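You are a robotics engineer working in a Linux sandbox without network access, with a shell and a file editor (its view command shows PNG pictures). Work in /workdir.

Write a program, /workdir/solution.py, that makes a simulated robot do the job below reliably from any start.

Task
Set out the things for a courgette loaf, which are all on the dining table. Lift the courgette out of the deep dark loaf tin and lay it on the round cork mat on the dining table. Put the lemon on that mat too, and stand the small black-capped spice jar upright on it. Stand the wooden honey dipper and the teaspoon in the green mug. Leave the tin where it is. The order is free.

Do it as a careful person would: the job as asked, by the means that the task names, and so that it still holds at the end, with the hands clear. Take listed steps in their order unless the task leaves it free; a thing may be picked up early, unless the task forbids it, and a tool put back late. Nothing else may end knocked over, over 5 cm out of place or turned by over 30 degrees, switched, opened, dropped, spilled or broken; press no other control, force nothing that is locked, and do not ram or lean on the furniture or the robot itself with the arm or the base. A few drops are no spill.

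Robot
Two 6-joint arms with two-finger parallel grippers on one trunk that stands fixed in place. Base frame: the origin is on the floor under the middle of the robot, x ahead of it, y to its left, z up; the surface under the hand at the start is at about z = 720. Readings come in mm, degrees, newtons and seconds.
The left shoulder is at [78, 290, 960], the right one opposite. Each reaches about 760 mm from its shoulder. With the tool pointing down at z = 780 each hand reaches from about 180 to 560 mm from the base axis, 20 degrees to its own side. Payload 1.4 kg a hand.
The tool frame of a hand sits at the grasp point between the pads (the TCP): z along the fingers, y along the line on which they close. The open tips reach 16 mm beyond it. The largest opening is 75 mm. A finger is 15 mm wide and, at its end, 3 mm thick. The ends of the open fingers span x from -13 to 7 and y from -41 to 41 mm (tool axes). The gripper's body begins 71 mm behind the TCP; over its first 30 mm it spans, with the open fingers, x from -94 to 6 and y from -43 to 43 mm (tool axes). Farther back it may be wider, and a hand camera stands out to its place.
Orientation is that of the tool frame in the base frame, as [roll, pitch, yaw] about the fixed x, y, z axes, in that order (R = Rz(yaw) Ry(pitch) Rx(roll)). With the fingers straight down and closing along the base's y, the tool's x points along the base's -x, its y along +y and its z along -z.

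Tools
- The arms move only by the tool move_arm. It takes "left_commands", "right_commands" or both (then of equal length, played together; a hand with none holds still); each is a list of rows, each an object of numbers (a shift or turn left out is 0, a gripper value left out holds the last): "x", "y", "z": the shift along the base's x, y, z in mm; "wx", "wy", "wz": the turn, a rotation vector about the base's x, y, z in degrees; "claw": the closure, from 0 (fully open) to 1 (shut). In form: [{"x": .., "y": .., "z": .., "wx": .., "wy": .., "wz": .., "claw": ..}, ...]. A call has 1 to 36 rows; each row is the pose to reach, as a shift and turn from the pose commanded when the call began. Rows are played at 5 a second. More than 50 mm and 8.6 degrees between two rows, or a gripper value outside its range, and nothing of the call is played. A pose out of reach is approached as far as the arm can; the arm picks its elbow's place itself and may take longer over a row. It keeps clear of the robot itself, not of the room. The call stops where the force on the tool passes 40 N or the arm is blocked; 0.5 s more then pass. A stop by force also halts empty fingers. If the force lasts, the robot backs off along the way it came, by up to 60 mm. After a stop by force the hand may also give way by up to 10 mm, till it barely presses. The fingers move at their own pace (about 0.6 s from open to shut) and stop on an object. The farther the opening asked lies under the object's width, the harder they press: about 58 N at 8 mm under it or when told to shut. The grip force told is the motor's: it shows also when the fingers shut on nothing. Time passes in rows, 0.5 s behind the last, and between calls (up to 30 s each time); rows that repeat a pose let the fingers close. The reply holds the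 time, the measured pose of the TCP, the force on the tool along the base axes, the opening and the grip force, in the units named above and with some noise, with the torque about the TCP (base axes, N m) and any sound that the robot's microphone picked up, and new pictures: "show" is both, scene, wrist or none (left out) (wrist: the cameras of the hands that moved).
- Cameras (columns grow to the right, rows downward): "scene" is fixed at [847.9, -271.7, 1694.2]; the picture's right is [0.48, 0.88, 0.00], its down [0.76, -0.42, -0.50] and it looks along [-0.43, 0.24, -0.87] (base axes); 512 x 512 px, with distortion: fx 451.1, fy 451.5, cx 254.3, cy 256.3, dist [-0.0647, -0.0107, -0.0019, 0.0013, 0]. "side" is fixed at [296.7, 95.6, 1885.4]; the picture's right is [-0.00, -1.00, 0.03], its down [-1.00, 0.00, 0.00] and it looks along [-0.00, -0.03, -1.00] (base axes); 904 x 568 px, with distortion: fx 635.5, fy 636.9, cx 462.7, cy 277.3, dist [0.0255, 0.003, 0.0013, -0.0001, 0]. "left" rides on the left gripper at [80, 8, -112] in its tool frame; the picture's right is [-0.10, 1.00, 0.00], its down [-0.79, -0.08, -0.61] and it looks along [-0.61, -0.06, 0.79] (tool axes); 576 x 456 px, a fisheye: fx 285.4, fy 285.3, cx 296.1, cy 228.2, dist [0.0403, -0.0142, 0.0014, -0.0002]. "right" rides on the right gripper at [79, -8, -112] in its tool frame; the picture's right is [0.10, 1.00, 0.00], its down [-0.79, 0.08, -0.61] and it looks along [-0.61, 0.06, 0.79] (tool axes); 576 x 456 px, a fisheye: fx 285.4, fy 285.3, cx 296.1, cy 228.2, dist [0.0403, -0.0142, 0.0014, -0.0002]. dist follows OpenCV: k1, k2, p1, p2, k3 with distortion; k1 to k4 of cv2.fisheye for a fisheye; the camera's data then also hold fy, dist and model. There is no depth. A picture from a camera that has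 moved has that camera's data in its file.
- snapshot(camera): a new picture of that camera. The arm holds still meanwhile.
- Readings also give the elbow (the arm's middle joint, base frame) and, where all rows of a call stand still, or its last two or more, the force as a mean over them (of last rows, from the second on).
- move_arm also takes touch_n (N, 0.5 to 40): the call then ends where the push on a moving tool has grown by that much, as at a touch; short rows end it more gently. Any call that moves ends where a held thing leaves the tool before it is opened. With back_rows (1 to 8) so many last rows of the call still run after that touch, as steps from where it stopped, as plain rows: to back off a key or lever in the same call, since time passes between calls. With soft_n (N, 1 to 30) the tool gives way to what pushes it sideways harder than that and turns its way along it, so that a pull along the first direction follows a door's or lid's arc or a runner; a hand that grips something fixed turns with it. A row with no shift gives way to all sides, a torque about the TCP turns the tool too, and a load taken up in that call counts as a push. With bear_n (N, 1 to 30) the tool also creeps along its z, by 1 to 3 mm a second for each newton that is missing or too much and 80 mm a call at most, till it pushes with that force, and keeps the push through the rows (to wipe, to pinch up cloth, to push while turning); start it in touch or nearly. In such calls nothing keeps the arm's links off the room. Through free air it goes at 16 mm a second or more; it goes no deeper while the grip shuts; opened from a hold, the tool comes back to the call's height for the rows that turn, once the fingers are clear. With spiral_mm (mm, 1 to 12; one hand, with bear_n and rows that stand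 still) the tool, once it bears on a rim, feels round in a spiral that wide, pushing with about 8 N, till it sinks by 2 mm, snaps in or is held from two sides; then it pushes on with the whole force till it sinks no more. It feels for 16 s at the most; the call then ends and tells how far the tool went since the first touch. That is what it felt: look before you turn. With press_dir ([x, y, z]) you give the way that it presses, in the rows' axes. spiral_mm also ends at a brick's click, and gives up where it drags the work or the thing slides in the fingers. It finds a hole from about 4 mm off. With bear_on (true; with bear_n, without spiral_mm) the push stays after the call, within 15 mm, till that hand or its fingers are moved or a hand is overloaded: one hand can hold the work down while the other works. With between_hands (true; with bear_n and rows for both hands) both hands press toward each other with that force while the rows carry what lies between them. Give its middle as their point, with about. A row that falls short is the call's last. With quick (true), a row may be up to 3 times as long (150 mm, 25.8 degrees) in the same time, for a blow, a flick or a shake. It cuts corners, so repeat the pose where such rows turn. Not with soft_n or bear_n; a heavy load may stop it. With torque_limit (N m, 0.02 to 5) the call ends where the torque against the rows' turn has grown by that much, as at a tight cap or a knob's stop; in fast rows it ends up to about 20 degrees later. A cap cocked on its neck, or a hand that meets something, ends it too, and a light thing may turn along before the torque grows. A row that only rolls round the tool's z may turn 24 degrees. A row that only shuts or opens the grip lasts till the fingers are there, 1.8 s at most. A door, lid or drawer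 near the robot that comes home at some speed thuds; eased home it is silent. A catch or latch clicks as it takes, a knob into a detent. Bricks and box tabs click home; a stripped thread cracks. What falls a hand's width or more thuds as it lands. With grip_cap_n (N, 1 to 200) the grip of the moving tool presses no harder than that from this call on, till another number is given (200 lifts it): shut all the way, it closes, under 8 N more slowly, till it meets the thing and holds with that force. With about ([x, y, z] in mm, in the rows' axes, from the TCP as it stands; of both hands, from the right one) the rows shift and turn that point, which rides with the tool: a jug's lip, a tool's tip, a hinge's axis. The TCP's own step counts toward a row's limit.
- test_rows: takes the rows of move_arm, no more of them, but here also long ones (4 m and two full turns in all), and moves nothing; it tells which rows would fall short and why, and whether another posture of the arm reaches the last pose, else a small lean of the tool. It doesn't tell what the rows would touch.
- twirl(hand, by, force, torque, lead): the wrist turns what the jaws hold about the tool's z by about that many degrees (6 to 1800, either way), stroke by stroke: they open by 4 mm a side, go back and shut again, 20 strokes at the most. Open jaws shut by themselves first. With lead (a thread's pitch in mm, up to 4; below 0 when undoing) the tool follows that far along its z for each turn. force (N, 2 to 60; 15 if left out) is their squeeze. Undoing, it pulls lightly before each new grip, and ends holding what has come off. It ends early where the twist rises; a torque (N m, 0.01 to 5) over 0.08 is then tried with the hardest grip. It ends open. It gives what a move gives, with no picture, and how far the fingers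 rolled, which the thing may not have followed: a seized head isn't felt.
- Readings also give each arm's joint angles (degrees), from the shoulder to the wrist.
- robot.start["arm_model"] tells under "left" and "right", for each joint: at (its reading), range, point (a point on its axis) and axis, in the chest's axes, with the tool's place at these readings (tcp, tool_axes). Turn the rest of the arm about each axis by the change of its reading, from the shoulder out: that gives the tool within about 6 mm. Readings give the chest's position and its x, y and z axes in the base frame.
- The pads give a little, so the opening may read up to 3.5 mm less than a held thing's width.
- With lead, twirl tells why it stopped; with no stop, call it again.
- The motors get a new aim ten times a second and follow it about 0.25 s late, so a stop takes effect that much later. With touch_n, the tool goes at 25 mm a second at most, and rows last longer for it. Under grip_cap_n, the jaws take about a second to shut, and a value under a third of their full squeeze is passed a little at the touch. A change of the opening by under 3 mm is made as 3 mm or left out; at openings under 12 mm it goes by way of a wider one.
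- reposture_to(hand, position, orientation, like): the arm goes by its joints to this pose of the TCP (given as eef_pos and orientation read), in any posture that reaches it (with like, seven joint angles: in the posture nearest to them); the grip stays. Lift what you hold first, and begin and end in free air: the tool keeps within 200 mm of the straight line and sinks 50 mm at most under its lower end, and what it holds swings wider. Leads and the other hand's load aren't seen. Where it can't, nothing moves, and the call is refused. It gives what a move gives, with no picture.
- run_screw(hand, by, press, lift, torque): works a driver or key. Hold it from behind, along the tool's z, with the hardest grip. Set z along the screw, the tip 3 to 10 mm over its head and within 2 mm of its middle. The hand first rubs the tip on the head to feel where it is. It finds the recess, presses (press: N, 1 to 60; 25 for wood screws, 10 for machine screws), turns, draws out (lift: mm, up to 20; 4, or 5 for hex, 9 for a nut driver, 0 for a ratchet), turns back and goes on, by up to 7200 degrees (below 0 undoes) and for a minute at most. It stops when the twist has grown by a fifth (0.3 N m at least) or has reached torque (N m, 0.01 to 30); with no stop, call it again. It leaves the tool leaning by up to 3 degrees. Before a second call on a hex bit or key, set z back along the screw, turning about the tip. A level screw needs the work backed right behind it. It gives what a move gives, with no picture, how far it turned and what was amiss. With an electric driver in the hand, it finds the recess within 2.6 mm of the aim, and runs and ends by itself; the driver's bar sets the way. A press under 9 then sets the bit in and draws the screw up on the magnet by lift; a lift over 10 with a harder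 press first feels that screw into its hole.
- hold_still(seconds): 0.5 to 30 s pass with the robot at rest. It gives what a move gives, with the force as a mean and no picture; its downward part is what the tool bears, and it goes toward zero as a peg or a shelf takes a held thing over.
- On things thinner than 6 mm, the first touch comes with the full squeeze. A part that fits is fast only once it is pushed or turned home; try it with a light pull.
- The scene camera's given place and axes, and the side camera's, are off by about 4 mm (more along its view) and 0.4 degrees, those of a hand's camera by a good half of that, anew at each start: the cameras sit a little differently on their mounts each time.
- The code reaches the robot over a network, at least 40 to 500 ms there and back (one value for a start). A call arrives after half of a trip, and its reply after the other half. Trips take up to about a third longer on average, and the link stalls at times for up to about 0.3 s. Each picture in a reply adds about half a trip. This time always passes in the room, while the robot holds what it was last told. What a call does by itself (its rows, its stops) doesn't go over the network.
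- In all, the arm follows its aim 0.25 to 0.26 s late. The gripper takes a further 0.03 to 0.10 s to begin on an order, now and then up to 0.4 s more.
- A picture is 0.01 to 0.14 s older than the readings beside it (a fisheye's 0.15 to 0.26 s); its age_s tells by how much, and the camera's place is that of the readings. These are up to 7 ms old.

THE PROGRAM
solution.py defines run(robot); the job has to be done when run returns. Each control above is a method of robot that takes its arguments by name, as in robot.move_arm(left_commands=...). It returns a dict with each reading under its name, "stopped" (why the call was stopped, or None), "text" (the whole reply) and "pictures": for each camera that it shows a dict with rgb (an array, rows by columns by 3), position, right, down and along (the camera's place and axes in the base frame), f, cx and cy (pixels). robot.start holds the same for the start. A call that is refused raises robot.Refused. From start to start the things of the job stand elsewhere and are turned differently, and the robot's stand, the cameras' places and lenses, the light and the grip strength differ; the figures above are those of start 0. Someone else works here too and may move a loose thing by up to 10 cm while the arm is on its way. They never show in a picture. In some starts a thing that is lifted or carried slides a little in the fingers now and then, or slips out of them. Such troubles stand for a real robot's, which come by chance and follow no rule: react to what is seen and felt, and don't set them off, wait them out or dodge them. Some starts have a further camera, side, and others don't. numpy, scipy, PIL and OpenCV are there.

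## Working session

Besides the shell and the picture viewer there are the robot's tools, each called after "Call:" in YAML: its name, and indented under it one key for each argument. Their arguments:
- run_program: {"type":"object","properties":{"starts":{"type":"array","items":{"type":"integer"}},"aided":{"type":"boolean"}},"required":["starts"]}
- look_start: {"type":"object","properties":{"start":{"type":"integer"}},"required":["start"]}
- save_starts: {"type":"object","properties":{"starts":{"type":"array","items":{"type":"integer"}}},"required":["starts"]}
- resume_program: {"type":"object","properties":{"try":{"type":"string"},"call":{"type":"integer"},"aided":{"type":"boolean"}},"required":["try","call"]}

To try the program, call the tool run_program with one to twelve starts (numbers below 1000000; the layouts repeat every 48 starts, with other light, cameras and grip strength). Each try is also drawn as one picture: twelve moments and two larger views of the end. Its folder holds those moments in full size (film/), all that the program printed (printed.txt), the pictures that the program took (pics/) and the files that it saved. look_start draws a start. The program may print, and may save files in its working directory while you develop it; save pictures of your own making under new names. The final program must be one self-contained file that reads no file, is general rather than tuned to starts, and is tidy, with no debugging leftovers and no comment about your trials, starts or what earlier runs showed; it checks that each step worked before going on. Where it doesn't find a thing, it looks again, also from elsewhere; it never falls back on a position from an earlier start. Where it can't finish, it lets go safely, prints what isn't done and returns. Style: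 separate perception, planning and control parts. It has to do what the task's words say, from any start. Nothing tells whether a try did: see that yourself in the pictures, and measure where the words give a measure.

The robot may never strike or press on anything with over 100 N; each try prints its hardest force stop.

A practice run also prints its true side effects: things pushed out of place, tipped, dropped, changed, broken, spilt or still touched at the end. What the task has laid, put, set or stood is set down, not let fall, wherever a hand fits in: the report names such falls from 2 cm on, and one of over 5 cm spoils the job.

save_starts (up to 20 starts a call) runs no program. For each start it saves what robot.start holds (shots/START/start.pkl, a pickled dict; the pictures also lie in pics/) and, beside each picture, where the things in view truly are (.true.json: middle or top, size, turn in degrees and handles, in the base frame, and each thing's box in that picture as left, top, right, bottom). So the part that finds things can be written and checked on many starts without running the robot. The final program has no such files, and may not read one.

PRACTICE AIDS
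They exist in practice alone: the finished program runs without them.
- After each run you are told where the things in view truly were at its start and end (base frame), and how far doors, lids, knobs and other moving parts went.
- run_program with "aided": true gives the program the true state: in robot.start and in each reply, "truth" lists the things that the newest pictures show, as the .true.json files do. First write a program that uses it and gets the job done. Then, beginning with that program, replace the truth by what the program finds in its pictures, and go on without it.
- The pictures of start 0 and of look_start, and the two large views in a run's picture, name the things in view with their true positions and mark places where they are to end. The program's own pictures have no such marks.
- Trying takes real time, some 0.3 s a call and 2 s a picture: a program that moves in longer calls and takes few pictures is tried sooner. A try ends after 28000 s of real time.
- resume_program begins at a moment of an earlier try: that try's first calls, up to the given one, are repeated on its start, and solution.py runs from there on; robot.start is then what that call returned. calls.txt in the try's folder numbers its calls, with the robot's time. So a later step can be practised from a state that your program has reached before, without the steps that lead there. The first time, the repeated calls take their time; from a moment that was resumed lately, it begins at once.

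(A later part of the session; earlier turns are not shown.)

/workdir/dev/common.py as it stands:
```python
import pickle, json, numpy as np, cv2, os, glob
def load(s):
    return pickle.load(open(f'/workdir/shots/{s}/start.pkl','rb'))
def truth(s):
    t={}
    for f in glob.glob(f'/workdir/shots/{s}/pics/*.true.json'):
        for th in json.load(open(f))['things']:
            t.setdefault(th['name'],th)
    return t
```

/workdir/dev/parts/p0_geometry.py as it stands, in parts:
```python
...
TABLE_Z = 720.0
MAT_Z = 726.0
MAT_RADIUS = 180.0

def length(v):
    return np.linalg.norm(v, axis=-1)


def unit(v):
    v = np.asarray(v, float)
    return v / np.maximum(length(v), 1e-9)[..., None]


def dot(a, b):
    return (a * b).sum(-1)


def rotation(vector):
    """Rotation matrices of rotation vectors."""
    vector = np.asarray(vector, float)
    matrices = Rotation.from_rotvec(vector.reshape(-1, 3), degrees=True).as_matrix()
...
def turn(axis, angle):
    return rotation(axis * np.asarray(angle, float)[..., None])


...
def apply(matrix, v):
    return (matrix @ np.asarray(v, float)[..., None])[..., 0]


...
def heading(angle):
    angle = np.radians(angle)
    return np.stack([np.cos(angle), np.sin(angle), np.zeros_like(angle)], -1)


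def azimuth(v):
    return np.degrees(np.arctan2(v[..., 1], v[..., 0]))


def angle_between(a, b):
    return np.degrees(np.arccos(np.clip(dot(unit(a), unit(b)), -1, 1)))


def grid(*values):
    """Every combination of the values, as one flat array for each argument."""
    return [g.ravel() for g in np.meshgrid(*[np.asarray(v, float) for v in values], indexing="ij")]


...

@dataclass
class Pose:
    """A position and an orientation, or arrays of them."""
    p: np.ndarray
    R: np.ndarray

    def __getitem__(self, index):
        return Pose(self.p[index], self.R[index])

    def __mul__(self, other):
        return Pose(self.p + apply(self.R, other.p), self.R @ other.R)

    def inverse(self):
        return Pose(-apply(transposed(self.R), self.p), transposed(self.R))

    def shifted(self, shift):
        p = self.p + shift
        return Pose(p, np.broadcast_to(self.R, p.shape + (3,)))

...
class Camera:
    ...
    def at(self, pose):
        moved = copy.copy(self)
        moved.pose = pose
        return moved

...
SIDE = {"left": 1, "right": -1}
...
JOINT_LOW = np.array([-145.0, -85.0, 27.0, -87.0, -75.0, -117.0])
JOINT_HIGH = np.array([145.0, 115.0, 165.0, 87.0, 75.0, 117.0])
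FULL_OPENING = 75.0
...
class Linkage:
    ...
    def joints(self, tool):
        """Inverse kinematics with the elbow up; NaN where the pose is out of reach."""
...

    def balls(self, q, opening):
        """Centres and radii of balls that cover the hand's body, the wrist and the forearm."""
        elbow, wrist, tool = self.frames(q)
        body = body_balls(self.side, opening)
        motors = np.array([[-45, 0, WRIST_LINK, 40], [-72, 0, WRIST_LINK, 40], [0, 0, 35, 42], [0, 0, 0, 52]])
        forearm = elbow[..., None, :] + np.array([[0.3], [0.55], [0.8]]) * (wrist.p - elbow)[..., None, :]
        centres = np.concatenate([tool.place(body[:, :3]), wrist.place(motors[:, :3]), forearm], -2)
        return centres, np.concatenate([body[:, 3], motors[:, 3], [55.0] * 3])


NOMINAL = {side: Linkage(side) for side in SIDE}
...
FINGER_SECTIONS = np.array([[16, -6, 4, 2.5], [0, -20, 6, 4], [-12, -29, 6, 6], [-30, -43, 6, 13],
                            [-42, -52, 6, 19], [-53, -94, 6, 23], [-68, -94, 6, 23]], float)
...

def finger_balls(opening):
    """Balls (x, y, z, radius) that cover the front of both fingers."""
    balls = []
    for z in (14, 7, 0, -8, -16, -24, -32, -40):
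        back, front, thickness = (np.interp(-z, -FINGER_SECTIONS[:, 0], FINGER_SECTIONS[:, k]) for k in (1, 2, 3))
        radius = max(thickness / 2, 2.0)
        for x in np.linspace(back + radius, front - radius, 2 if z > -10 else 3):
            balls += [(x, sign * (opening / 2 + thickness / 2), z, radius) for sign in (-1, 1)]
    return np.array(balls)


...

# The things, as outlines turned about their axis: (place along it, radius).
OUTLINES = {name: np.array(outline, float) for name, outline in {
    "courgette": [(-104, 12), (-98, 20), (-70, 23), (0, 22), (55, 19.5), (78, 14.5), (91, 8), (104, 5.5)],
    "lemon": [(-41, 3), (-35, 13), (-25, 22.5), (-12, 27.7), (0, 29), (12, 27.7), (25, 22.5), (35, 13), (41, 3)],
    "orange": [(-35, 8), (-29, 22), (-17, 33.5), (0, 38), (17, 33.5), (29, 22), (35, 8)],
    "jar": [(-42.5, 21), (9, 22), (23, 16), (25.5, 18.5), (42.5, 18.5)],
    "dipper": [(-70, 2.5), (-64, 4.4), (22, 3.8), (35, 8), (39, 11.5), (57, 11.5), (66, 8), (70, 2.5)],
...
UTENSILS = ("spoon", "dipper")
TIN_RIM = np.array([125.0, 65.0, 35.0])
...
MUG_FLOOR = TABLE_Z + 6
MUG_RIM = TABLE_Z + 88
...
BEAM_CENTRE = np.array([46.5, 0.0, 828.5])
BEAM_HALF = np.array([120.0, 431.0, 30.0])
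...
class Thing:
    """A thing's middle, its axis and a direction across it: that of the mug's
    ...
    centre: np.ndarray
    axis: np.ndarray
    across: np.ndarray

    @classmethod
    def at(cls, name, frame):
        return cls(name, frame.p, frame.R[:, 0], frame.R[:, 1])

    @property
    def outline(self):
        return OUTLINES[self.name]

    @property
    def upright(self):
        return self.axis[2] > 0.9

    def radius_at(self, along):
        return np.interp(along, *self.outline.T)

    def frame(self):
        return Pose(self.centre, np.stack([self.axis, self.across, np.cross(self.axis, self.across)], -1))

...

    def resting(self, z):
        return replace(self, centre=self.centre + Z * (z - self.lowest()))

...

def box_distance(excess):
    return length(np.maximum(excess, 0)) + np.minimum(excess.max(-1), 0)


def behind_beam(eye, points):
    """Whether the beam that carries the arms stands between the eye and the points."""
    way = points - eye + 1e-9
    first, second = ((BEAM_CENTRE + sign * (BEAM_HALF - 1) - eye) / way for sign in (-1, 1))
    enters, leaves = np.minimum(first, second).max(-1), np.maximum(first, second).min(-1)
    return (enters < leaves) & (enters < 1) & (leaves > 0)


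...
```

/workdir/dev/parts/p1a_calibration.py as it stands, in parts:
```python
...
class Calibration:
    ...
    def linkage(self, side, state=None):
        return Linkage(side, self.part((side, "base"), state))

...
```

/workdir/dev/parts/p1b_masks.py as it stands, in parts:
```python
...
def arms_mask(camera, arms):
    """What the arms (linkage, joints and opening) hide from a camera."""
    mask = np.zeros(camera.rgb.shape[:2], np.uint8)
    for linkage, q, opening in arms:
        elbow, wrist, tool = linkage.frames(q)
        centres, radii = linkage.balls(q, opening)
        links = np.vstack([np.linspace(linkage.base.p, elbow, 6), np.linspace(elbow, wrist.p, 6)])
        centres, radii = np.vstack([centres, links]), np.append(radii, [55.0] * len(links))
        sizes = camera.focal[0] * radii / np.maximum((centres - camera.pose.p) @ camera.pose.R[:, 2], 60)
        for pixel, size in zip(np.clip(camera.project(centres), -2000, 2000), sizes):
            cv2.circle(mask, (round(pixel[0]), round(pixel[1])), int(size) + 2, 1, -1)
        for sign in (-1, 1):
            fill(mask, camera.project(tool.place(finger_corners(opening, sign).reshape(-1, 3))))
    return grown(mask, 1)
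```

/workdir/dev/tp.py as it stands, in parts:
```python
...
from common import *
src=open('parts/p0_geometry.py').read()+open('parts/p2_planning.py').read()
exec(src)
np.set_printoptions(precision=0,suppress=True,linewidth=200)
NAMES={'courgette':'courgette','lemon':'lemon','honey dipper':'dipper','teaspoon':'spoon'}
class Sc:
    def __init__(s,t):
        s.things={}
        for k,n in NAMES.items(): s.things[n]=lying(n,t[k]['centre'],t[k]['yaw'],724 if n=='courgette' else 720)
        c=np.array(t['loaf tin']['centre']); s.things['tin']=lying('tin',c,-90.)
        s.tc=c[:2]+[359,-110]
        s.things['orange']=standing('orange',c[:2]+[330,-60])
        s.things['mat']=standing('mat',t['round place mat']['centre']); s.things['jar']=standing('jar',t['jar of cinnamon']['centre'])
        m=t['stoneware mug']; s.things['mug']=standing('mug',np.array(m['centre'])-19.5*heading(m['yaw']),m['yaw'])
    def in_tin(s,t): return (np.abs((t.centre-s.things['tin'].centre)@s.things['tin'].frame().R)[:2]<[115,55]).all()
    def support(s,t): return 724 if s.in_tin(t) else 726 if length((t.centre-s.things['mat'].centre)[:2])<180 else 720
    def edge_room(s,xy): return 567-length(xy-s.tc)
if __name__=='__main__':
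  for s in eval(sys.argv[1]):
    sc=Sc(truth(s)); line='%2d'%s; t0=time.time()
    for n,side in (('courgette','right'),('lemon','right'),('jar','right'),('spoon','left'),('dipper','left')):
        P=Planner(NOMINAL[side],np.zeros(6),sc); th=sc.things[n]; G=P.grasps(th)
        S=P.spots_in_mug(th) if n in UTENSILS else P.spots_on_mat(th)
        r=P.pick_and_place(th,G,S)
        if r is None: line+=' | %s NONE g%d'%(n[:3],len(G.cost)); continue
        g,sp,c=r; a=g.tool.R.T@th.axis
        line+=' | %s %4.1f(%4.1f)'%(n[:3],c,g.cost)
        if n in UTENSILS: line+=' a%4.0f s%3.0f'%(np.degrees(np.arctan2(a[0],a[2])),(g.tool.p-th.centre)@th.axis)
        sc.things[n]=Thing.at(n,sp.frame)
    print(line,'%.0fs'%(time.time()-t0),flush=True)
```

```bash
cd /workdir/dev; python3 - <<'E'
s=open('parts/p0_geometry.py').read()
a=s.index('def finger_balls'); b=s.index('# The things, as outlines')
s=s[:a]+'''def _finger_cover():
    """Balls (x, y, z, radius) that cover one finger of a shut hand."""
    balls = []
    for z in (14, 7, 0, -9, -18, -28, -40):
        back, front, thickness = (np.interp(-z, -FINGER_SECTIONS[:, 0], FINGER_SECTIONS[:, k]) for k in (1, 2, 3))
        radius = max(thickness / 2, 1.5)
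        balls += [(x, thickness / 2, z, radius) for x in np.linspace(back + radius, front - radius, 2 if z > -9 else 3)]
    return np.array(balls + [(x, 11.5, -61, 12.5) for x in (-4, -24, -44, -64, -84)])


FINGER_COVER = _finger_cover()


def finger_balls(opening):
    """Centres in the tool frame and radii of balls that cover both fingers."""
    one = FINGER_COVER[:, :3] + np.asarray(opening, float)[..., None, None] / 2 * Y
    return np.concatenate([one, one * [1, -1, 1]], -2), np.tile(FINGER_COVER[:, 3], 2)


def body_balls(side):
    """Balls that cover the rest of the hand and its camera."""
    balls = [(x, y, -83, 17) for x in (-8, -32, -56, -80) for y in (-29, 0, 29)]
    balls += [(-44, 0, z, 34) for z in (-112, -139, -166)]
    balls += [(x, 8 * SIDE[side], -120, radius) for x, radius in ((5, 10), (30, 10), (55, 10), (84, 19))]
    return np.array(balls, float)


'''+s[b:]
s=s.replace("def balls(self, q, opening):","def balls(self, q):").replace("body = body_balls(self.side, opening)","body = body_balls(self.side)")
s=s.replace('''def box_distance(excess):''','''@dataclass
class Capsule:
    """A rounded rod."""
    first: np.ndarray
    last: np.ndarray
    radius: float

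    def distance(self, points):
        way = self.last - self.first
        part = np.clip((points - self.first) @ way / (way @ way), 0, 1)
        return length(points - self.first - part[..., None] * way) - self.radius


def box_distance(excess):''')
s=s.replace('''def length(v):
    return np.linalg.norm(v, axis=-1)
''','''def dot(a, b):
    return np.einsum("...i,...i", a, b)


def length(v):
    return np.sqrt(dot(v, v))
''').replace('''def dot(a, b):
    return (a * b).sum(-1)


''','')
open('parts/p0_geometry.py','w').write(s)
s=open('parts/p1b_masks.py').read()
s=s.replace("linkage.balls(q, opening)","linkage.balls(q)")
open('parts/p1b_masks.py','w').write(s)
E
cat > parts/p2_planning.py <<'E'


# ----------------------------------------------------------------------------
# Planning
# ----------------------------------------------------------------------------

LEAST_CLEARANCE = 2.5
HOVER = 65.0
PAD_POINT = {"courgette": (-4, 0, 4), "lemon": (-7, 0, -2), "jar": (-8, 0, -4),
             "dipper": (-4, 0, 10), "spoon": (-4, 0, 10)}
MAT_SPOTS = {"courgette": (0, -70), "lemon": (-70, 55), "jar": (55, 65)}
CAMERA_PLACE = np.array([79.0, 0.0, -111.5])
CLEAR_SIGHT = 22.0

# For each way of taking a thing, the least, the best and the greatest of: the
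# place along the thing, the fingers' lean along it, their swing round it, their
# skew about the vertical, and their opening.
GRASP_RANGES = {
    "courgette": [(-40, -10, 15), (-45, 0, 45), (-25, 0, 25), (-6, 0, 6), (54, 68, 75)],
    "lemon": [(-5, 0, 5), (-60, 0, 60), (-50, 0, 50), (-42, 0, 42), (66, 75, 75)],
    "standing jar": [(-2, 0, 6), (-92, -65, -15), (-180, 0, 180), (0, 0, 0), (60, 75, 75)],
    "jar": [(-14, -8, -2), (-50, 0, 50), (-45, 0, 45), (-15, 0, 15), (58, 70, 75)],
    "dipper": [(-54, -40, 12), (-45, 0, 50), (-30, 0, 30), (-65, 0, 65), (24, 40, 62)],
    "spoon": [(-56, -40, 22), (-45, 0, 50), (-30, 0, 30), (-65, 0, 65), (20, 36, 62)],
}


class Choices:
    """A record whose fields are single values or equally long arrays."""

    def __getitem__(self, index):
        return type(self)(*(value[index] for value in vars(self).values()))

    def __len__(self):
        return len(self.cost)


@dataclass
class Grasp(Choices):
    """The tool's pose, its pose in the thing's frame once the fingers have shut,
    their opening before, the way up from there, and a cost."""
    tool: Pose
    hold: Pose
    opening: np.ndarray
    lift: np.ndarray
    cost: np.ndarray

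    def backed(self, distance):
        return self.tool.shifted(-distance * self.tool.R[..., 2])


@dataclass
class Spot(Choices):
    """The frame in which a thing is to end, the way back from there, and a cost."""
    frame: Pose
    entry: np.ndarray
    cost: np.ndarray


def crowding(clearance, wanted=14.0):
    return np.where(clearance < LEAST_CLEARANCE, np.inf, 6 * (np.maximum(wanted - clearance, 0) / wanted) ** 2)


def release_opening(name):
    return {"courgette": 66.0, "lemon": FULL_OPENING, "jar": 66.0}.get(name, 26.0)


def held_opening(name):
    return 2 * float(np.interp(-20, *OUTLINES[name].T))


class Planner:
    """Chooses grasps, places, viewpoints and paths for one arm among the known things."""

    def __init__(self, linkage, joint_error, scene, other_arm=()):
        self.linkage = linkage
        self.joints = linkage.joints
        self.joint_error = joint_error
        self.scene = scene
        self.other_arm = other_arm
        self.random = np.random.default_rng(scene.looks)

    def joint_room(self, q):
        motors = q - self.joint_error
        return np.nan_to_num(np.minimum(motors - JOINT_LOW, JOINT_HIGH - motors), nan=-30.0)

    def strain(self, q):
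        """A cost that grows near the joints' limits and is infinite beyond them."""
        room = self.joint_room(q)
        cost = 3 * (np.maximum(1 - room / [10, 10, 22, 10, 20, 10], 0) ** 2).sum(-1)
        return np.where(room.min(-1) < 0, np.inf, cost)

    def _gap(self, centres, radii, skip=(), floor=True):
        """The least distance of balls from the robot, the things and the table."""
        gap = box_distance(np.abs(centres - BEAM_CENTRE) - BEAM_HALF) - 2
        gap = np.minimum(gap, length(centres[..., :2] - self.linkage.base.p[:2]) - 55)
        for part in self.other_arm:
            gap = np.minimum(gap, part.distance(centres))
        for name, thing in self.scene.things.items():
            if name not in skip and (floor or name != "mat"):
                near = (length(centres - thing.centre) < thing.size + radii + 50) & (
                    centres[..., 2] < thing.highest() + radii + 50)
                gap[near] = np.minimum(gap[near], thing.distance(centres[near]))
        if floor:
            gap = np.minimum(gap, centres[..., 2] - TABLE_Z)
        return np.minimum((gap - radii).min(-1), 50)

    def hand_gap(self, q, opening, around=None, held=None):
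        """The arm's clearance. The fingers' ends may be at a thing that they are
        around, and then also at the table."""
        q = np.nan_to_num(q)
        centres, radii = finger_balls(opening)
        centres = self.linkage.tool(q).place(centres)
        ends = radii < 4
        return np.min([self._gap(*self.linkage.balls(q), (held,)),
                       self._gap(centres[..., ~ends, :], radii[~ends], (held,)),
                       self._gap(centres[..., ends, :], radii[ends], (held, around), floor=around is None)], 0)

    def load_gap(self, thing, frames, skip=(), floor=True):
        along, radii = thing.balls()
        return self._gap(frames.place(np.outer(along, X)), radii, (thing.name, *skip), floor)

    # Grasps

    def _settled(self, thing, tool, opening):
        """Moves tools along their fingers so that these touch the table for a thin
        thing and stay above it for a thick one. Also tells how far they went on."""
        centres, radii = finger_balls(opening)
        support = self.scene.support(thing)
        height = (tool.place(centres)[..., 2] - radii).min(-1) - support
        thin = thing.name in UTENSILS and thing.lowest() < support + 6 and abs(thing.axis[2]) < 0.2
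        drop = height if thin else np.minimum(height - 5, 0)
        return tool.shifted(tool.R[..., 2] * (drop / np.maximum(-tool.R[..., 2, 2], 0.3))[..., None]), drop

    def _grasps_from(self, thing, samples, flips):
        """The grasps that the samples describe, and by how much each misses being possible."""
        along, lean, swing, skew, opening = samples.T
        pivot = thing.centre + along[:, None] * thing.axis
        twist = Pose(pivot - apply(turn(Z, skew), pivot), turn(Z, skew))
        frames = twist * thing.frame()
        axes = frames.R @ turn(X, swing) @ turn(Y, -lean) @ np.diag([1.0, -1, -1]) @ turn(Z, 180 * flips)
        tool, drop = self._settled(thing, Pose(pivot - apply(axes, PAD_POINT[thing.name]), axes), opening)
        grasps = Grasp(tool, frames.inverse() * tool, opening, np.zeros_like(pivot), np.zeros(len(pivot)))
        ways = np.array([self.joints(grasps.backed(back)) for back in (0, 20, 42, HOVER)])
        room = self.joint_room(ways).min((0, 2))
        fingers, radii = finger_balls(opening)
        play = (thing.distance(tool.place(fingers)) - radii).min(-1)
        tips = tool.place(np.stack([np.outer(opening, side * Y / 2) + 16 * Z for side in (-1, 1)], 1))
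        reach = 4 - (tips[..., 2].max(-1) - pivot[:, 2]) if thing.name in UTENSILS else 12 + drop
        gap = np.full(len(pivot), -20.0)
        near = np.flatnonzero((room > -6) & (reach > -6) & (play > -2))
        gap[near] = self.hand_gap(ways[:, near], opening[near], around=thing.name).min(0)
        if not thing.upright:
            gap = np.minimum(gap, self.load_gap(thing, frames, floor=False) + 8 + 60 / (1 + np.abs(skew)))
        grasps.cost = (self.strain(ways).max(0) + crowding(gap) + crowding(play, 12.0) + np.where(reach < 0, np.inf, 0)
                       + (np.minimum(drop, 0) / 7) ** 2 + 2 * (thing.name in UTENSILS) * np.exp(-np.abs(reach) / 2))
        return grasps, np.min([gap - LEAST_CLEARANCE, play - LEAST_CLEARANCE, reach, room], 0)

    def grasps(self, thing):
        """Grasps from random samples; where few are possible, the samples close in on these."""
        low, best, high = np.array(GRASP_RANGES["standing jar" if thing.upright else thing.name], float).T
        spread = np.maximum(high - low, 1e-6) * [0.25, 0.3, 0.16, 0.08, 0.25]
        if thing.upright:
            spread[2] = 2000
        plain = np.clip(best + self.random.normal(size=(2000, 5)) * spread * [1, 1, 1, 0.3, 1], low, high)
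        samples = np.vstack([plain, self.random.uniform(low, high, (3000, 5))])
        flips = self.random.integers(0, 2, len(samples))
        for shrink in (0.1, 0.06, 0.04, 0.03, None):
            grasps, margin = self._grasps_from(thing, samples, flips)
            grasps.cost = grasps.cost + 0.5 * dot((samples - best) / spread, (samples - best) / spread) * 0.5
            if (margin > 4).sum() > 60 or shrink is None:
                break
            parents = np.argsort(0.02 * np.abs(samples[:, 3]) - np.minimum(margin, 8))[:100].repeat(12)
            jitter = shrink * (high - low) * self.random.normal(size=(len(parents), 5))
            jitter[::12] = 0
            samples, flips = np.clip(samples[parents] + jitter, low, high), flips[parents]
        order = np.argsort(grasps.cost)[:500]
        return self._with_lifts(thing, grasps[order[np.isfinite(grasps.cost[order])]])

    def _with_lifts(self, thing, grasps):
        """Adds to each grasp the best way to lift the thing clear."""
        if not len(grasps):
            return grasps
        in_tin = self.scene.in_tin(thing)
        height = TABLE_Z + 84 - thing.lowest() if in_tin else 30.0
        back = -grasps.tool.R[..., 2] / np.maximum(-grasps.tool.R[..., 2, 2], 0.6)[..., None]
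        lifts = height * np.array([np.broadcast_to(way, back.shape) for way in (Z, back, Z + 0.7 * X)])
        lifts = lifts[:1] if in_tin else lifts
        costs = np.zeros(lifts.shape[:2])
        for part in (0.5, 1.0):
            tools = grasps.tool.shifted(part * lifts)
            q = self.joints(tools)
            gap = self.hand_gap(q, held_opening(thing.name), thing.name, thing.name)
            if not in_tin:
                gap = np.minimum(gap, self.load_gap(thing, tools * grasps.hold.inverse(), floor=False) + 6)
            costs = np.maximum(costs, self.strain(q) + crowding(gap))
        costs = 0.5 * costs + 0.3 * np.arange(len(lifts))[:, None]
        grasps = replace(grasps, lift=lifts[costs.argmin(0), np.arange(len(grasps))], cost=grasps.cost + costs.min(0))
        return grasps[np.isfinite(grasps.cost)]

    def regrasp(self, grasp, old, new):
        """The same grasp on a thing that has proved to lie a little elsewhere, or None."""
        change = (azimuth(new.axis) - azimuth(old.axis) + 180) % 360 - 180
        for swing in [0.0] if old.upright else [change] + [0.0] * int(abs(change) < 8):
            pivot = (grasp.tool.p - old.centre) @ old.axis
            tool = Pose(new.centre + pivot * new.axis, turn(Z, swing)) * grasp.tool.shifted(
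                -old.centre - pivot * old.axis)
            moved = replace(grasp, tool=self._settled(new, tool, grasp.opening)[0])
            q = np.array([self.joints(moved.backed(back)) for back in (0, 20, 42)])
            if self.joint_room(q).min() > -1 and self.hand_gap(q, grasp.opening, around=new.name).min() > 0.5:
                return moved
        return None

    # Places

    def _spots_on(self, thing, xy, z, cost):
        """Frames of a thing at rest at level places, in every direction."""
        index, direction = grid(np.arange(len(xy)), np.arange(0, 360, 15))
        index = index.astype(int)
        rest = (standing if thing.name == "jar" else lying)(thing.name, (0, 0), 0.0, z)
        frames = Pose(np.column_stack([xy[index], np.full(len(index), rest.centre[2])]),
                      turn(Z, direction) @ rest.frame().R)
        cost = cost[index] + crowding(self.load_gap(thing, frames, floor=False) - 8, 40.0)
        return Spot(frames, np.tile(30 * Z, (len(index), 1)), cost)

    def spots_on_mat(self, thing):
        middle = self.scene.things["mat"].centre[:2]
        offsets = np.column_stack(grid(np.arange(-120, 121, 24), np.arange(-120, 121, 24)))
        offsets = offsets[length(offsets) < 125]
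        spots = self._spots_on(thing, middle + offsets, MAT_Z, (length(offsets - MAT_SPOTS[thing.name]) / 60) ** 2)
        along, radii = thing.balls()
        inside = MAT_RADIUS - (length(spots.frame.place(np.outer(along, X))[..., :2] - middle) + radii).max(-1)
        spots.cost = spots.cost + crowding(inside - 18, 25.0)
        return spots[np.isfinite(spots.cost)]

    def spots_on_table(self, thing):
        """Free places on the bare table, where a thing can be laid to be taken anew."""
        xy = np.column_stack(grid(np.arange(240, 720, 30), np.arange(-420, 540, 30)))
        xy = xy[(self.scene.edge_room(xy) > 55) & (length(xy - self.linkage.base.p[:2]) < 620)]
        spots = self._spots_on(thing, xy, TABLE_Z, length(xy - thing.centre[:2]) / 250)
        ends = spots.frame.place(np.outer(thing.outline[[0, -1], 0], X))[..., :2]
        off_mat = (length(ends - self.scene.things["mat"].centre[:2]) - MAT_RADIUS).min(-1)
        spots.cost = spots.cost + crowding(np.minimum(self.scene.edge_room(ends).min(-1) - 25, off_mat - 15), 25.0)
        return spots[np.isfinite(spots.cost)]

    def spots_in_mug(self, thing):
        """Frames of a utensil that stands head down in the mug, leaning a little."""
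        mug = self.scene.things["mug"]
        lean, towards, aside, spin = grid([3, 10, 17, 22], np.arange(0, 360, 30), [-11, 0, 11], np.arange(0, 360, 12))
        axes = turn(Z, towards) @ turn(Y, 90 + lean) @ turn(X, spin)
        middle = np.array([*mug.centre[:2], MUG_FLOOR + 45]) + aside[:, None] * heading(towards + 90)
        tips = middle + axes[..., 0] * (44 / np.cos(np.radians(lean)))[:, None]
        frames = Pose(tips - thing.outline[-1, 0] * axes[..., 0], axes)
        entry = (MUG_RIM + 16 - MUG_FLOOR) * (Z + (np.array([*mug.centre[:2], 0]) - tips * [1, 1, 0]) / 98)
        along, radii = thing.balls()
        wall = other = np.full(len(lean), np.inf)
        for part in np.linspace(0, 1, 6):
            way = frames.shifted(part * entry)
            wall = np.minimum(wall, (mug.distance(way.place(np.outer(along, X))) - radii).min(-1))
            other = np.minimum(other, self.load_gap(thing, way, ("mug",), floor=False))
        cost = 0.6 * crowding(wall, 20.0) + (np.maximum(6 - other, 0) / 12) ** 2 + 0.3 * (lean < 5)
        return Spot(frames, entry, cost)[np.isfinite(cost)]

    def goal_spots(self, thing):
        return self.spots_in_mug(thing) if thing.name in UTENSILS else self.spots_on_mat(thing)

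    def _place_costs(self, hold, spots, start):
        """Costs, as far as the joints tell, of bringing holds to spots. A utensil
        had best lean away from the hand, and so from the next one."""
        tool = spots.frame * hold
        q = self.joints(tool)
        cost = spots.cost + np.maximum(self.strain(q), self.strain(self.joints(tool.shifted(spots.entry))))
        leaning = dot(spots.frame.R[:, :2, 0], unit(tool.R[:, :2, 2])) * (spots.frame.R[:, 2, 0] < -0.7)
        return cost + 3 * leaning + np.nan_to_num(length((q - start) / [150, 150, 150, 120, 80, 200]))

    def place_cost(self, name, tool, entry):
        """The cost of the arm's closeness to things on its way in and out."""
        shut, spread = held_opening(name), release_opening(name)
        ways = [(tool, spread), (tool.shifted(0.5 * entry), shut), (tool.shifted(entry), shut),
                (tool.shifted(-30 * tool.R[..., 2]), spread), (tool.shifted(-HOVER * tool.R[..., 2]), spread)]
        costs = []
        for way, opening in ways:
            q = self.joints(way)
            costs.append(crowding(self.hand_gap(q, opening, name, name)) + np.where(np.isinf(self.strain(q)), np.inf, 0))
        return np.max(costs, 0)

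    def _cheapest(self, name, holds, spots, costs):
        """Checks pairs of a hold and a spot for clearance, from the cheapest on."""
        order = np.argsort(costs)
        order = order[np.isfinite(costs[order])][:4000]
        best, lowest = None, np.inf
        for first in range(0, len(order), 250):
            batch = order[first:first + 250]
            if costs[batch[0]] >= lowest - 0.3:
                break
            total = costs[batch] + self.place_cost(name, spots.frame[batch] * holds[batch], spots.entry[batch])
            if total.min() < lowest:
                best, lowest = batch[total.argmin()], total.min()
        return best, lowest

    def pick_and_place(self, thing, grasps, spots):
        """The best grasp and spot, and their cost; None and infinity if there are none."""
        if not len(grasps) or not len(spots):
            return None, None, np.inf
        count = len(grasps) * len(spots)
        picked, placed = np.divmod(self.random.choice(count, min(count, 90000), replace=False), len(spots))
        holds, spots = grasps.hold[picked], spots[placed]
        costs = grasps.cost[picked] + self._place_costs(holds, spots, self.joints(grasps.tool)[picked])
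        best, cost = self._cheapest(thing.name, holds, spots, costs)
        return (None, None, np.inf) if best is None else (grasps[picked[best]], spots[best], cost)

    def place(self, load, q, spots):
        """The best spot for a thing in the hand (given in the tool's frame), or None."""
        if not len(spots):
            return None
        holds = load.frame().inverse()[None][np.zeros(len(spots), int)]
        best, _ = self._cheapest(load.name, holds, spots, self._place_costs(holds, spots, q))
        return None if best is None else spots[best]

    # Ways and viewpoints

    def path(self, start, goal, opening, load=None):
        """Joint angles along a free curve that stays low and short, or None."""
        ends = self.linkage.tool(np.array([start, goal]))
        shifts = np.column_stack(grid([0, 90], [0], [0, 45, 90, 150, 230]))
        handles = [self.joints(ends[k].shifted(shifts)) for k in (0, 1)]
        first, second = (handle[index.astype(int)] for handle, index in zip(handles, grid(*[range(len(shifts))] * 2)))
        handles = np.stack([first, second], 1)
        handles = handles[np.isfinite(handles).all((1, 2))]
        t = np.linspace(0, 1, 25)
        weights = np.column_stack([(1 - t) ** 3, 3 * t * (1 - t) ** 2, 3 * t * t * (1 - t), t ** 3])
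        best, lowest = None, np.inf
        for spread in (16.0, 9.0, 5.0, None):
            knots = np.concatenate([np.broadcast_to(start, (len(handles), 1, 6)), handles,
                                    np.broadcast_to(goal, (len(handles), 1, 6))], 1)
            curves = weights @ knots
            danger, cost = self._path_costs(curves, opening, load)
            cost = cost + 20 * danger
            if np.where(danger > 0, np.inf, cost).min() < lowest:
                index = np.where(danger > 0, np.inf, cost).argmin()
                best, lowest = curves[index], cost[index]
            if lowest < 6 or spread is None:
                break
            handles = handles[np.argsort(cost)[:10]].repeat(15, 0)
            handles = handles + spread * self.random.normal(size=handles.shape)
        return best

    def _path_costs(self, curves, opening, load):
        """How far each curve is from being safe, and its cost. Near its ends a curve
        may be as close to things as these are."""
        tools = self.linkage.tool(curves)
        gap = self.hand_gap(curves, opening)
        cost = length(np.diff(tools.p, axis=1)).sum(1) / 400 + length(np.diff(curves, axis=1)).sum(1) / 300
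        if load is not None:
            frames = tools * load.frame()
            gap = np.minimum(gap, self.load_gap(load, frames))
            cost += (frames.p[..., 2].max(1) - frames.p[:, [0, -1], 2].max(1)) / 50
            cost += np.maximum(50 - self.scene.edge_room(frames.p[..., :2]), 0).mean(1) / 10
        from_ends = [length(tools.p - tools.p[:, [k]]) + 2 * length(curves - curves[:, [k]]) for k in (0, -1)]
        wanted, least = (np.minimum(most, np.minimum(gap[:, [0]] + slope * from_ends[0], gap[:, [-1]] + slope * from_ends[1]))
                         for most, slope in ((32, 0.3), (12, 0.03)))
        room = self.joint_room(curves).min(-1)
        danger = np.maximum(least - 2 - gap, np.minimum(room[:, [0, -1]].min(1, keepdims=True), 0) - 0.1 - room)
        return np.maximum(danger, 0).max(1), cost + 10 * (np.maximum(wanted - gap, 0) / 25).max(1) ** 2

    def viewpoint(self, start, target, distance, slopes=(0, 15, 30, 45), preferred=None, avoid=()):
        """Joint angles from which the hand's camera sees the target clear of the fingers, or None.
        A line of sight is preferred along the given one, and unlike those to avoid."""
        bearing, slope, roll, far = grid(np.arange(0, 360, 20), slopes, np.arange(0, 360, 30), [0.85, 1.0, 1.3])
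        axes = turn(Z, bearing) @ turn(Y, 180 - slope) @ turn(Z, roll)
        sight = axes[..., 2]
        eyes = target - (far * distance)[:, None] * sight
        axes = axes @ turn(Y, CLEAR_SIGHT)
        q = self.joints(Pose(eyes - axes @ CAMERA_PLACE, axes))
        cost = (self.strain(q) + np.nan_to_num(length((q - start) / 120)) + 4 * np.abs(far - 1)
                + (slope - slopes[0]) / 40 + np.where(behind_beam(eyes, target), np.inf, 0))
        if preferred is not None:
            cost += 4 * (1 - np.abs(sight @ preferred))
        for other in avoid:
            cost += 4 * np.maximum(1 - angle_between(sight, other) / 35, 0)
        order = np.argsort(cost)[:300]
        order = order[np.isfinite(cost[order])]
        line = target - np.linspace(60, distance, 12)[:, None] * sight[order, None]
        blocked = self._gap(line, np.zeros(12), UTENSILS, floor=False) < 12
        cost = cost[order] + crowding(self.hand_gap(q[order], FULL_OPENING) - 15, 25.0) + 5 * blocked
        return q[order[cost.argmin()]] if np.isfinite(cost).any() else None
E
python3 - <<'E'
s=open('parts/p0_geometry.py').read()
s=s.replace('''    def resting(self, z):''','''    def highest(self):
        if self.name == "tin":
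            return self.centre[2] + TIN_RIM[2]
        along, radius = self.outline.T
        return (self.centre[2] + along * self.axis[2] + radius * length(self.axis[:2])).max()

    def resting(self, z):''')
s=s.replace('''    def radius_at(self''','''    @property
    def size(self):
        """The radius of a ball round it."""
        return {"tin": length(TIN_RIM), "mug": 88.0}.get(self.name) or length(self.outline).max()

    def radius_at(self''')
open('parts/p0_geometry.py','w').write(s)
s=open('tp.py').read()
s=s.replace("class Sc:\n","class Sc:\n    looks=0\n")
s=s[:s.index("if __name__")]+'''if __name__=='__main__':
  for s in eval(sys.argv[1]):
    sc=Sc(truth(s)); line='%2d'%s; t0=time.time()
    for n,side in (('courgette','right'),('lemon','right'),('jar','right'),('spoon','left'),('dipper','left')):
      for h in (side,'left' if side=='right' else 'right'):
        P=Planner(NOMINAL[h],np.zeros(6),sc); th=sc.things[n]; G=P.grasps(th)
        g,sp,c=P.pick_and_place(th,G,P.goal_spots(th))
        if g is None: line+=' | %s%s NONE g%d %.1f'%(n[:3],h[0],len(G),G.cost.min(initial=99)); continue
        a=g.hold.R[0]; skew=np.degrees(np.arcsin(g.tool.R[:,1]@th.axis))
        line+=' | %s %4.1f(%4.1f)'%(n[:3],c,g.cost)
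        if abs(skew)>10: line+=' SK%.0f'%skew
        if n in UTENSILS: line+=' a%4.0f s%3.0f'%(np.degrees(np.arctan2(a[0],a[2])),g.hold.p[0])
        sc.things[n]=Thing.at(n,sp.frame)
        if n in UTENSILS:
            m=sc.things['mug'].centre; d=-unit(sp.frame.R[:,0]*[1,1,0]); ax=-unit(Z+.5*d); tip=m*[1,1,0]+728*Z-12*d
            sc.things[n]=Thing(n,tip-70*ax,ax,np.cross(Z,d))
        break
    print(line,'%.0fs'%(time.time()-t0),flush=True)
'''
open('tp.py','w').write(s)
E
(OMP_NUM_THREADS=1 python3 tp.py "range(0,24)" > o1.txt 2>&1 &  OMP_NUM_THREADS=1 python3 tp.py "range(24,48)" > o2.txt 2>&1; wait); cat o1.txt o2.txt
```

```text
 0 | cou  3.4( 2.9) | lem 14.5(14.1) SK30 | jar  0.2( 0.0) | spol NONE g0 99.0 | spor NONE g0 99.0 | dip  0.7( 0.2) a  82 s-28 6s
 1 | cou  3.6( 3.2) | lem  1.9( 1.4) | jar  0.5( 0.1) | spo  2.6( 0.6) a -77 s-50 | dip  7.0( 2.9) a -71 s-63 3s
 2 | cou  3.3( 2.8) | lem  4.9( 4.4) SK16 | jar  0.4( 0.0) | spo  0.9( 0.5) a  92 s-43 | dip  3.8( 0.2) a  90 s-41 3s
 3 | cou  3.6( 3.2) | lem  0.8( 0.4) | jar  0.5( 0.3) | spo  0.8( 0.4) a 107 s-47 | dipl NONE g285 0.6 | dipr NONE g0 99.0 3s
 4 | cou  3.6( 3.2) | lem  0.9( 0.4) | jar  0.6( 0.3) | spo  0.5( 0.3) a  65 s-37 | dip  4.9( 0.5) a 109 s-32 3s
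 5 | cou  4.0( 3.4) | lem  1.0( 0.6) | jar  0.5( 0.1) | spo  0.8( 0.3) a 100 s-39 | dip  4.2( 0.1) a 100 s-31 3s
 6 | cou  3.9( 3.2) | lem  1.5( 0.9) | jar  0.4( 0.0) | spo  7.6( 6.8) SK10 a  95 s-51 | dip  3.8( 0.2) a  95 s-42 3s
 7 | cou  3.6( 3.2) | lem  0.9( 0.5) | jar  0.5( 0.1) | spo  0.5( 0.2) a  95 s-43 | dip  9.2( 3.3) a 112 s-35 3s
 8 | cou  6.5( 5.9) | lem  0.8( 0.4) | jar  0.5( 0.2) | spo  0.6( 0.4) a  78 s-50 | dip  4.6( 0.5) a -66 s-48 3s
 9 | cou  4.6( 3.9) | lem  1.1( 0.7) | jar  0.3( 0.2) | spo  1.9( 1.6) a  61 s-57 | dip  4.2( 0.4) a -76 s-59 3s
10 | cou  3.3( 2.8) | lem  0.9( 0.5) | jar  0.2( 0.0) | spo  7.1( 4.8) a -82 s-57 | dip  4.9( 0.4) a -72 s-47 3s
11 | cou  4.5( 4.1) | lem  0.9( 0.4) | jar  0.7( 0.4) | spo  0.7( 0.2) a  96 s-30 | dip  4.7( 0.7) a -73 s-62 3s
12 | cou  4.5( 4.1) | lem  0.9( 0.4) | jar  1.1( 0.6) | spo  4.0( 0.3) a -88 s-60 | dip  4.7( 0.5) a 110 s-36 3s
13 | cou  3.6( 3.2) | lem  0.8( 0.4) | jar  0.5( 0.1) | spo  5.3( 0.3) a -72 s-62 | dip  3.7( 0.1) a 100 s-31 3s
14 | cou  4.5( 4.1) | lem  0.8( 0.5) | jar  0.3( 0.1) | spo  0.6( 0.4) a  78 s-50 | dip  4.5( 0.4) a 101 s-40 3s
15 | cou  3.6( 3.1) | lem  2.7( 2.2) | jar  0.4( 0.0) | spo  3.1( 2.5) a  78 s-28 | dip  4.1( 0.3) a 100 s-38 3s
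16 | cou  4.5( 4.1) | lem  0.8( 0.4) | jar  0.6( 0.4) | spo  0.4( 0.3) a  65 s-37 | dip  4.5( 0.6) a -73 s-52 3s
17 | cou  3.6( 3.1) | lem  0.9( 0.6) | jar  0.2( 0.0) | spo  3.2( 2.9) a  58 s-58 | dip  5.5( 1.0) a -85 s-54 3s
18 | cou  3.6( 3.1) | lem  8.4( 7.8) SK-17 | jar  0.3( 0.1) | spo  5.3( 4.8) a  96 s-49 | dip  4.0( 0.6) a  65 s-48 3s
19 | cou  3.6( 3.1) | lem  0.8( 0.5) | jar  0.5( 0.1) | spo  0.6( 0.2) a  74 s-39 | dip  3.8( 0.2) a  85 s-41 3s
20 | cou  4.6( 3.9) | lem  1.7( 1.4) | jar  0.4( 0.1) | spo  0.7( 0.6) a  65 s-48 | dip  4.4( 0.3) a  87 s-30 3s
21 | cou  3.6( 3.1) | lem  8.5( 8.1) SK12 | jar  0.5( 0.3) | spo  4.1( 2.4) a -84 s-53 | dip  5.1( 0.4) a 104 s-34 4s
22 | cou  4.5( 4.1) | lem  0.9( 0.4) | jar  1.2( 0.7) | spo  0.5( 0.3) a  68 s-34 | dip  4.4( 0.5) a -80 s-59 3s
23 | cou  3.6( 3.1) | lem  0.8( 0.5) | jar  1.0( 0.6) | spo  1.4( 1.1) a  64 s-48 | dip  3.8( 0.1) a 100 s-31 3s
24 | cou  3.6( 3.1) | lem  1.0( 0.7) | jar  1.4( 0.5) | spo  1.1( 0.9) a  84 s-52 | dip  5.2( 1.1) a -74 s-54 4s
25 | cou  3.6( 3.1) | lem  0.8( 0.4) | jar  0.3( 0.0) | spo  2.4( 2.1) SK-15 a  66 s-40 | dip  4.9( 0.8) a 108 s-35 3s
26 | cou  3.9( 3.2) | lem  9.6( 8.5) SK13 | jar  0.4( 0.0) | spo  7.2( 7.0) a  59 s-58 | dip  9.7( 5.5) SK27 a -81 s-57 4s
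27 | cou  3.6( 3.1) | lem  0.7( 0.4) | jar  0.2( 0.0) | spo  0.6( 0.1) a  95 s-31 | dip  4.8( 0.5) a -67 s-53 3s
28 | cou  3.6( 3.1) | lem  2.2( 1.6) | jar  0.5( 0.1) | spol NONE g500 5.9 | spor NONE g345 2.2 | dip  1.2( 0.5) a -66 s-48 4s
29 | cou  4.6( 3.9) | lem  0.7( 0.4) | jar  0.4( 0.1) | spo  8.1( 5.9) SK34 a  69 s -8 | dip  4.6( 0.8) a -78 s-59 4s
30 | cou  6.7( 6.1) | lem  0.9( 0.4) | jar  3.6( 3.3) | spo  0.7( 0.4) a  66 s-37 | dipl NONE g132 0.9 | dipr NONE g0 99.0 4s
31 | cou  6.5( 5.9) | lem  0.8( 0.5) | jar  0.8( 0.4) | spo  0.5( 0.3) a  66 s-50 | dip  4.4( 0.4) a -72 s-60 3s
32 | cou  3.3( 2.8) | lem  0.8( 0.5) | jar  0.4( 0.0) | spo  3.4( 3.1) SK17 a  81 s-29 | dip  3.7( 0.4) a  76 s-51 3s
33 | cou  4.5( 4.1) | lem  0.8( 0.4) | jar  0.9( 0.4) | spo  0.5( 0.3) a  66 s-37 | dip  4.8( 0.4) a 110 s-46 3s
34 | cou  4.6( 3.9) | lem  0.8( 0.5) | jar  0.9( 0.4) | spo  0.8( 0.5) a  82 s-40 | dip  3.8( 0.1) a  85 s-35 3s
35 | cou  3.3( 2.8) | lem  0.8( 0.5) | jar  0.3( 0.1) | spo  2.7( 2.0) SK22 a  86 s-19 | dip  4.3( 0.4) a -72 s-47 3s
36 | cou  4.5( 4.1) | lem  0.8( 0.4) | jar  0.8( 0.5) | spo  2.2( 0.5) a 103 s-30 | dip  6.4( 1.1) a 107 s-30 3s
37 | cou  3.6( 3.2) | lem  0.9( 0.4) | jar  0.5( 0.1) | spo  0.9( 0.6) a  71 s-39 | dip  3.8( 0.4) a  72 s-43 3s
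38 | cou  3.3( 2.8) | lem  1.2( 0.8) | jar  0.4( 0.1) | spo  5.2( 1.0) SK15 a -77 s-57 | dip  3.6( 0.3) a  82 s-45 3s
39 | cou  3.6( 3.1) | lem  0.8( 0.5) | jar  0.2( 0.0) | spo  4.2( 3.9) a  60 s-57 | dip  4.3( 0.4) a -72 s-47 3s
40 | cou  3.3( 2.8) | lem  1.0( 0.5) | jar  0.4( 0.0) | spo  0.4( 0.1) a  91 s-31 | dip  4.0( 0.3) a 100 s-38 3s
41 | cou  4.0( 3.4) | lem  0.9( 0.4) | jar  0.6( 0.2) | spol NONE g500 0.1 | spo  0.9( 0.2) a  96 s-51 | dip  4.1( 0.5) a 103 s-30 4s
42 | cou  3.3( 2.8) | lem  1.0( 0.6) | jar  0.4( 0.1) | spo  0.7( 0.2) a  85 s-41 | dip  5.6( 2.2) a  96 s-33 3s
43 | cou  4.6( 3.9) | lem  2.2( 1.8) | jar  0.6( 0.3) | spo  0.5( 0.3) a  66 s-37 | dip  4.5( 0.4) a -72 s-47 4s
44 | cou  3.6( 3.2) | lem  0.8( 0.4) | jar  1.6( 1.1) | spo  0.6( 0.4) a  73 s-32 | dip  4.3( 0.5) a  65 s-48 3s
45 | cou  3.6( 3.1) | lem  0.8( 0.5) | jar  0.6( 0.1) | spo  0.5( 0.3) a  65 s-37 | dip  3.8( 0.4) a  66 s-49 3s
46 | cou  4.6( 3.9) | lem  0.8( 0.5) | jar  0.5( 0.1) | spo  0.6( 0.2) a  82 s-47 | dip  3.9( 0.3) a  82 s-45 3s
47 | cou  3.6( 3.1) | lem  0.9( 0.6) | jar  0.5( 0.1) | spo  2.8( 0.3) a -85 s-56 | dip  4.9( 1.0) a -71 s-62 3s
```

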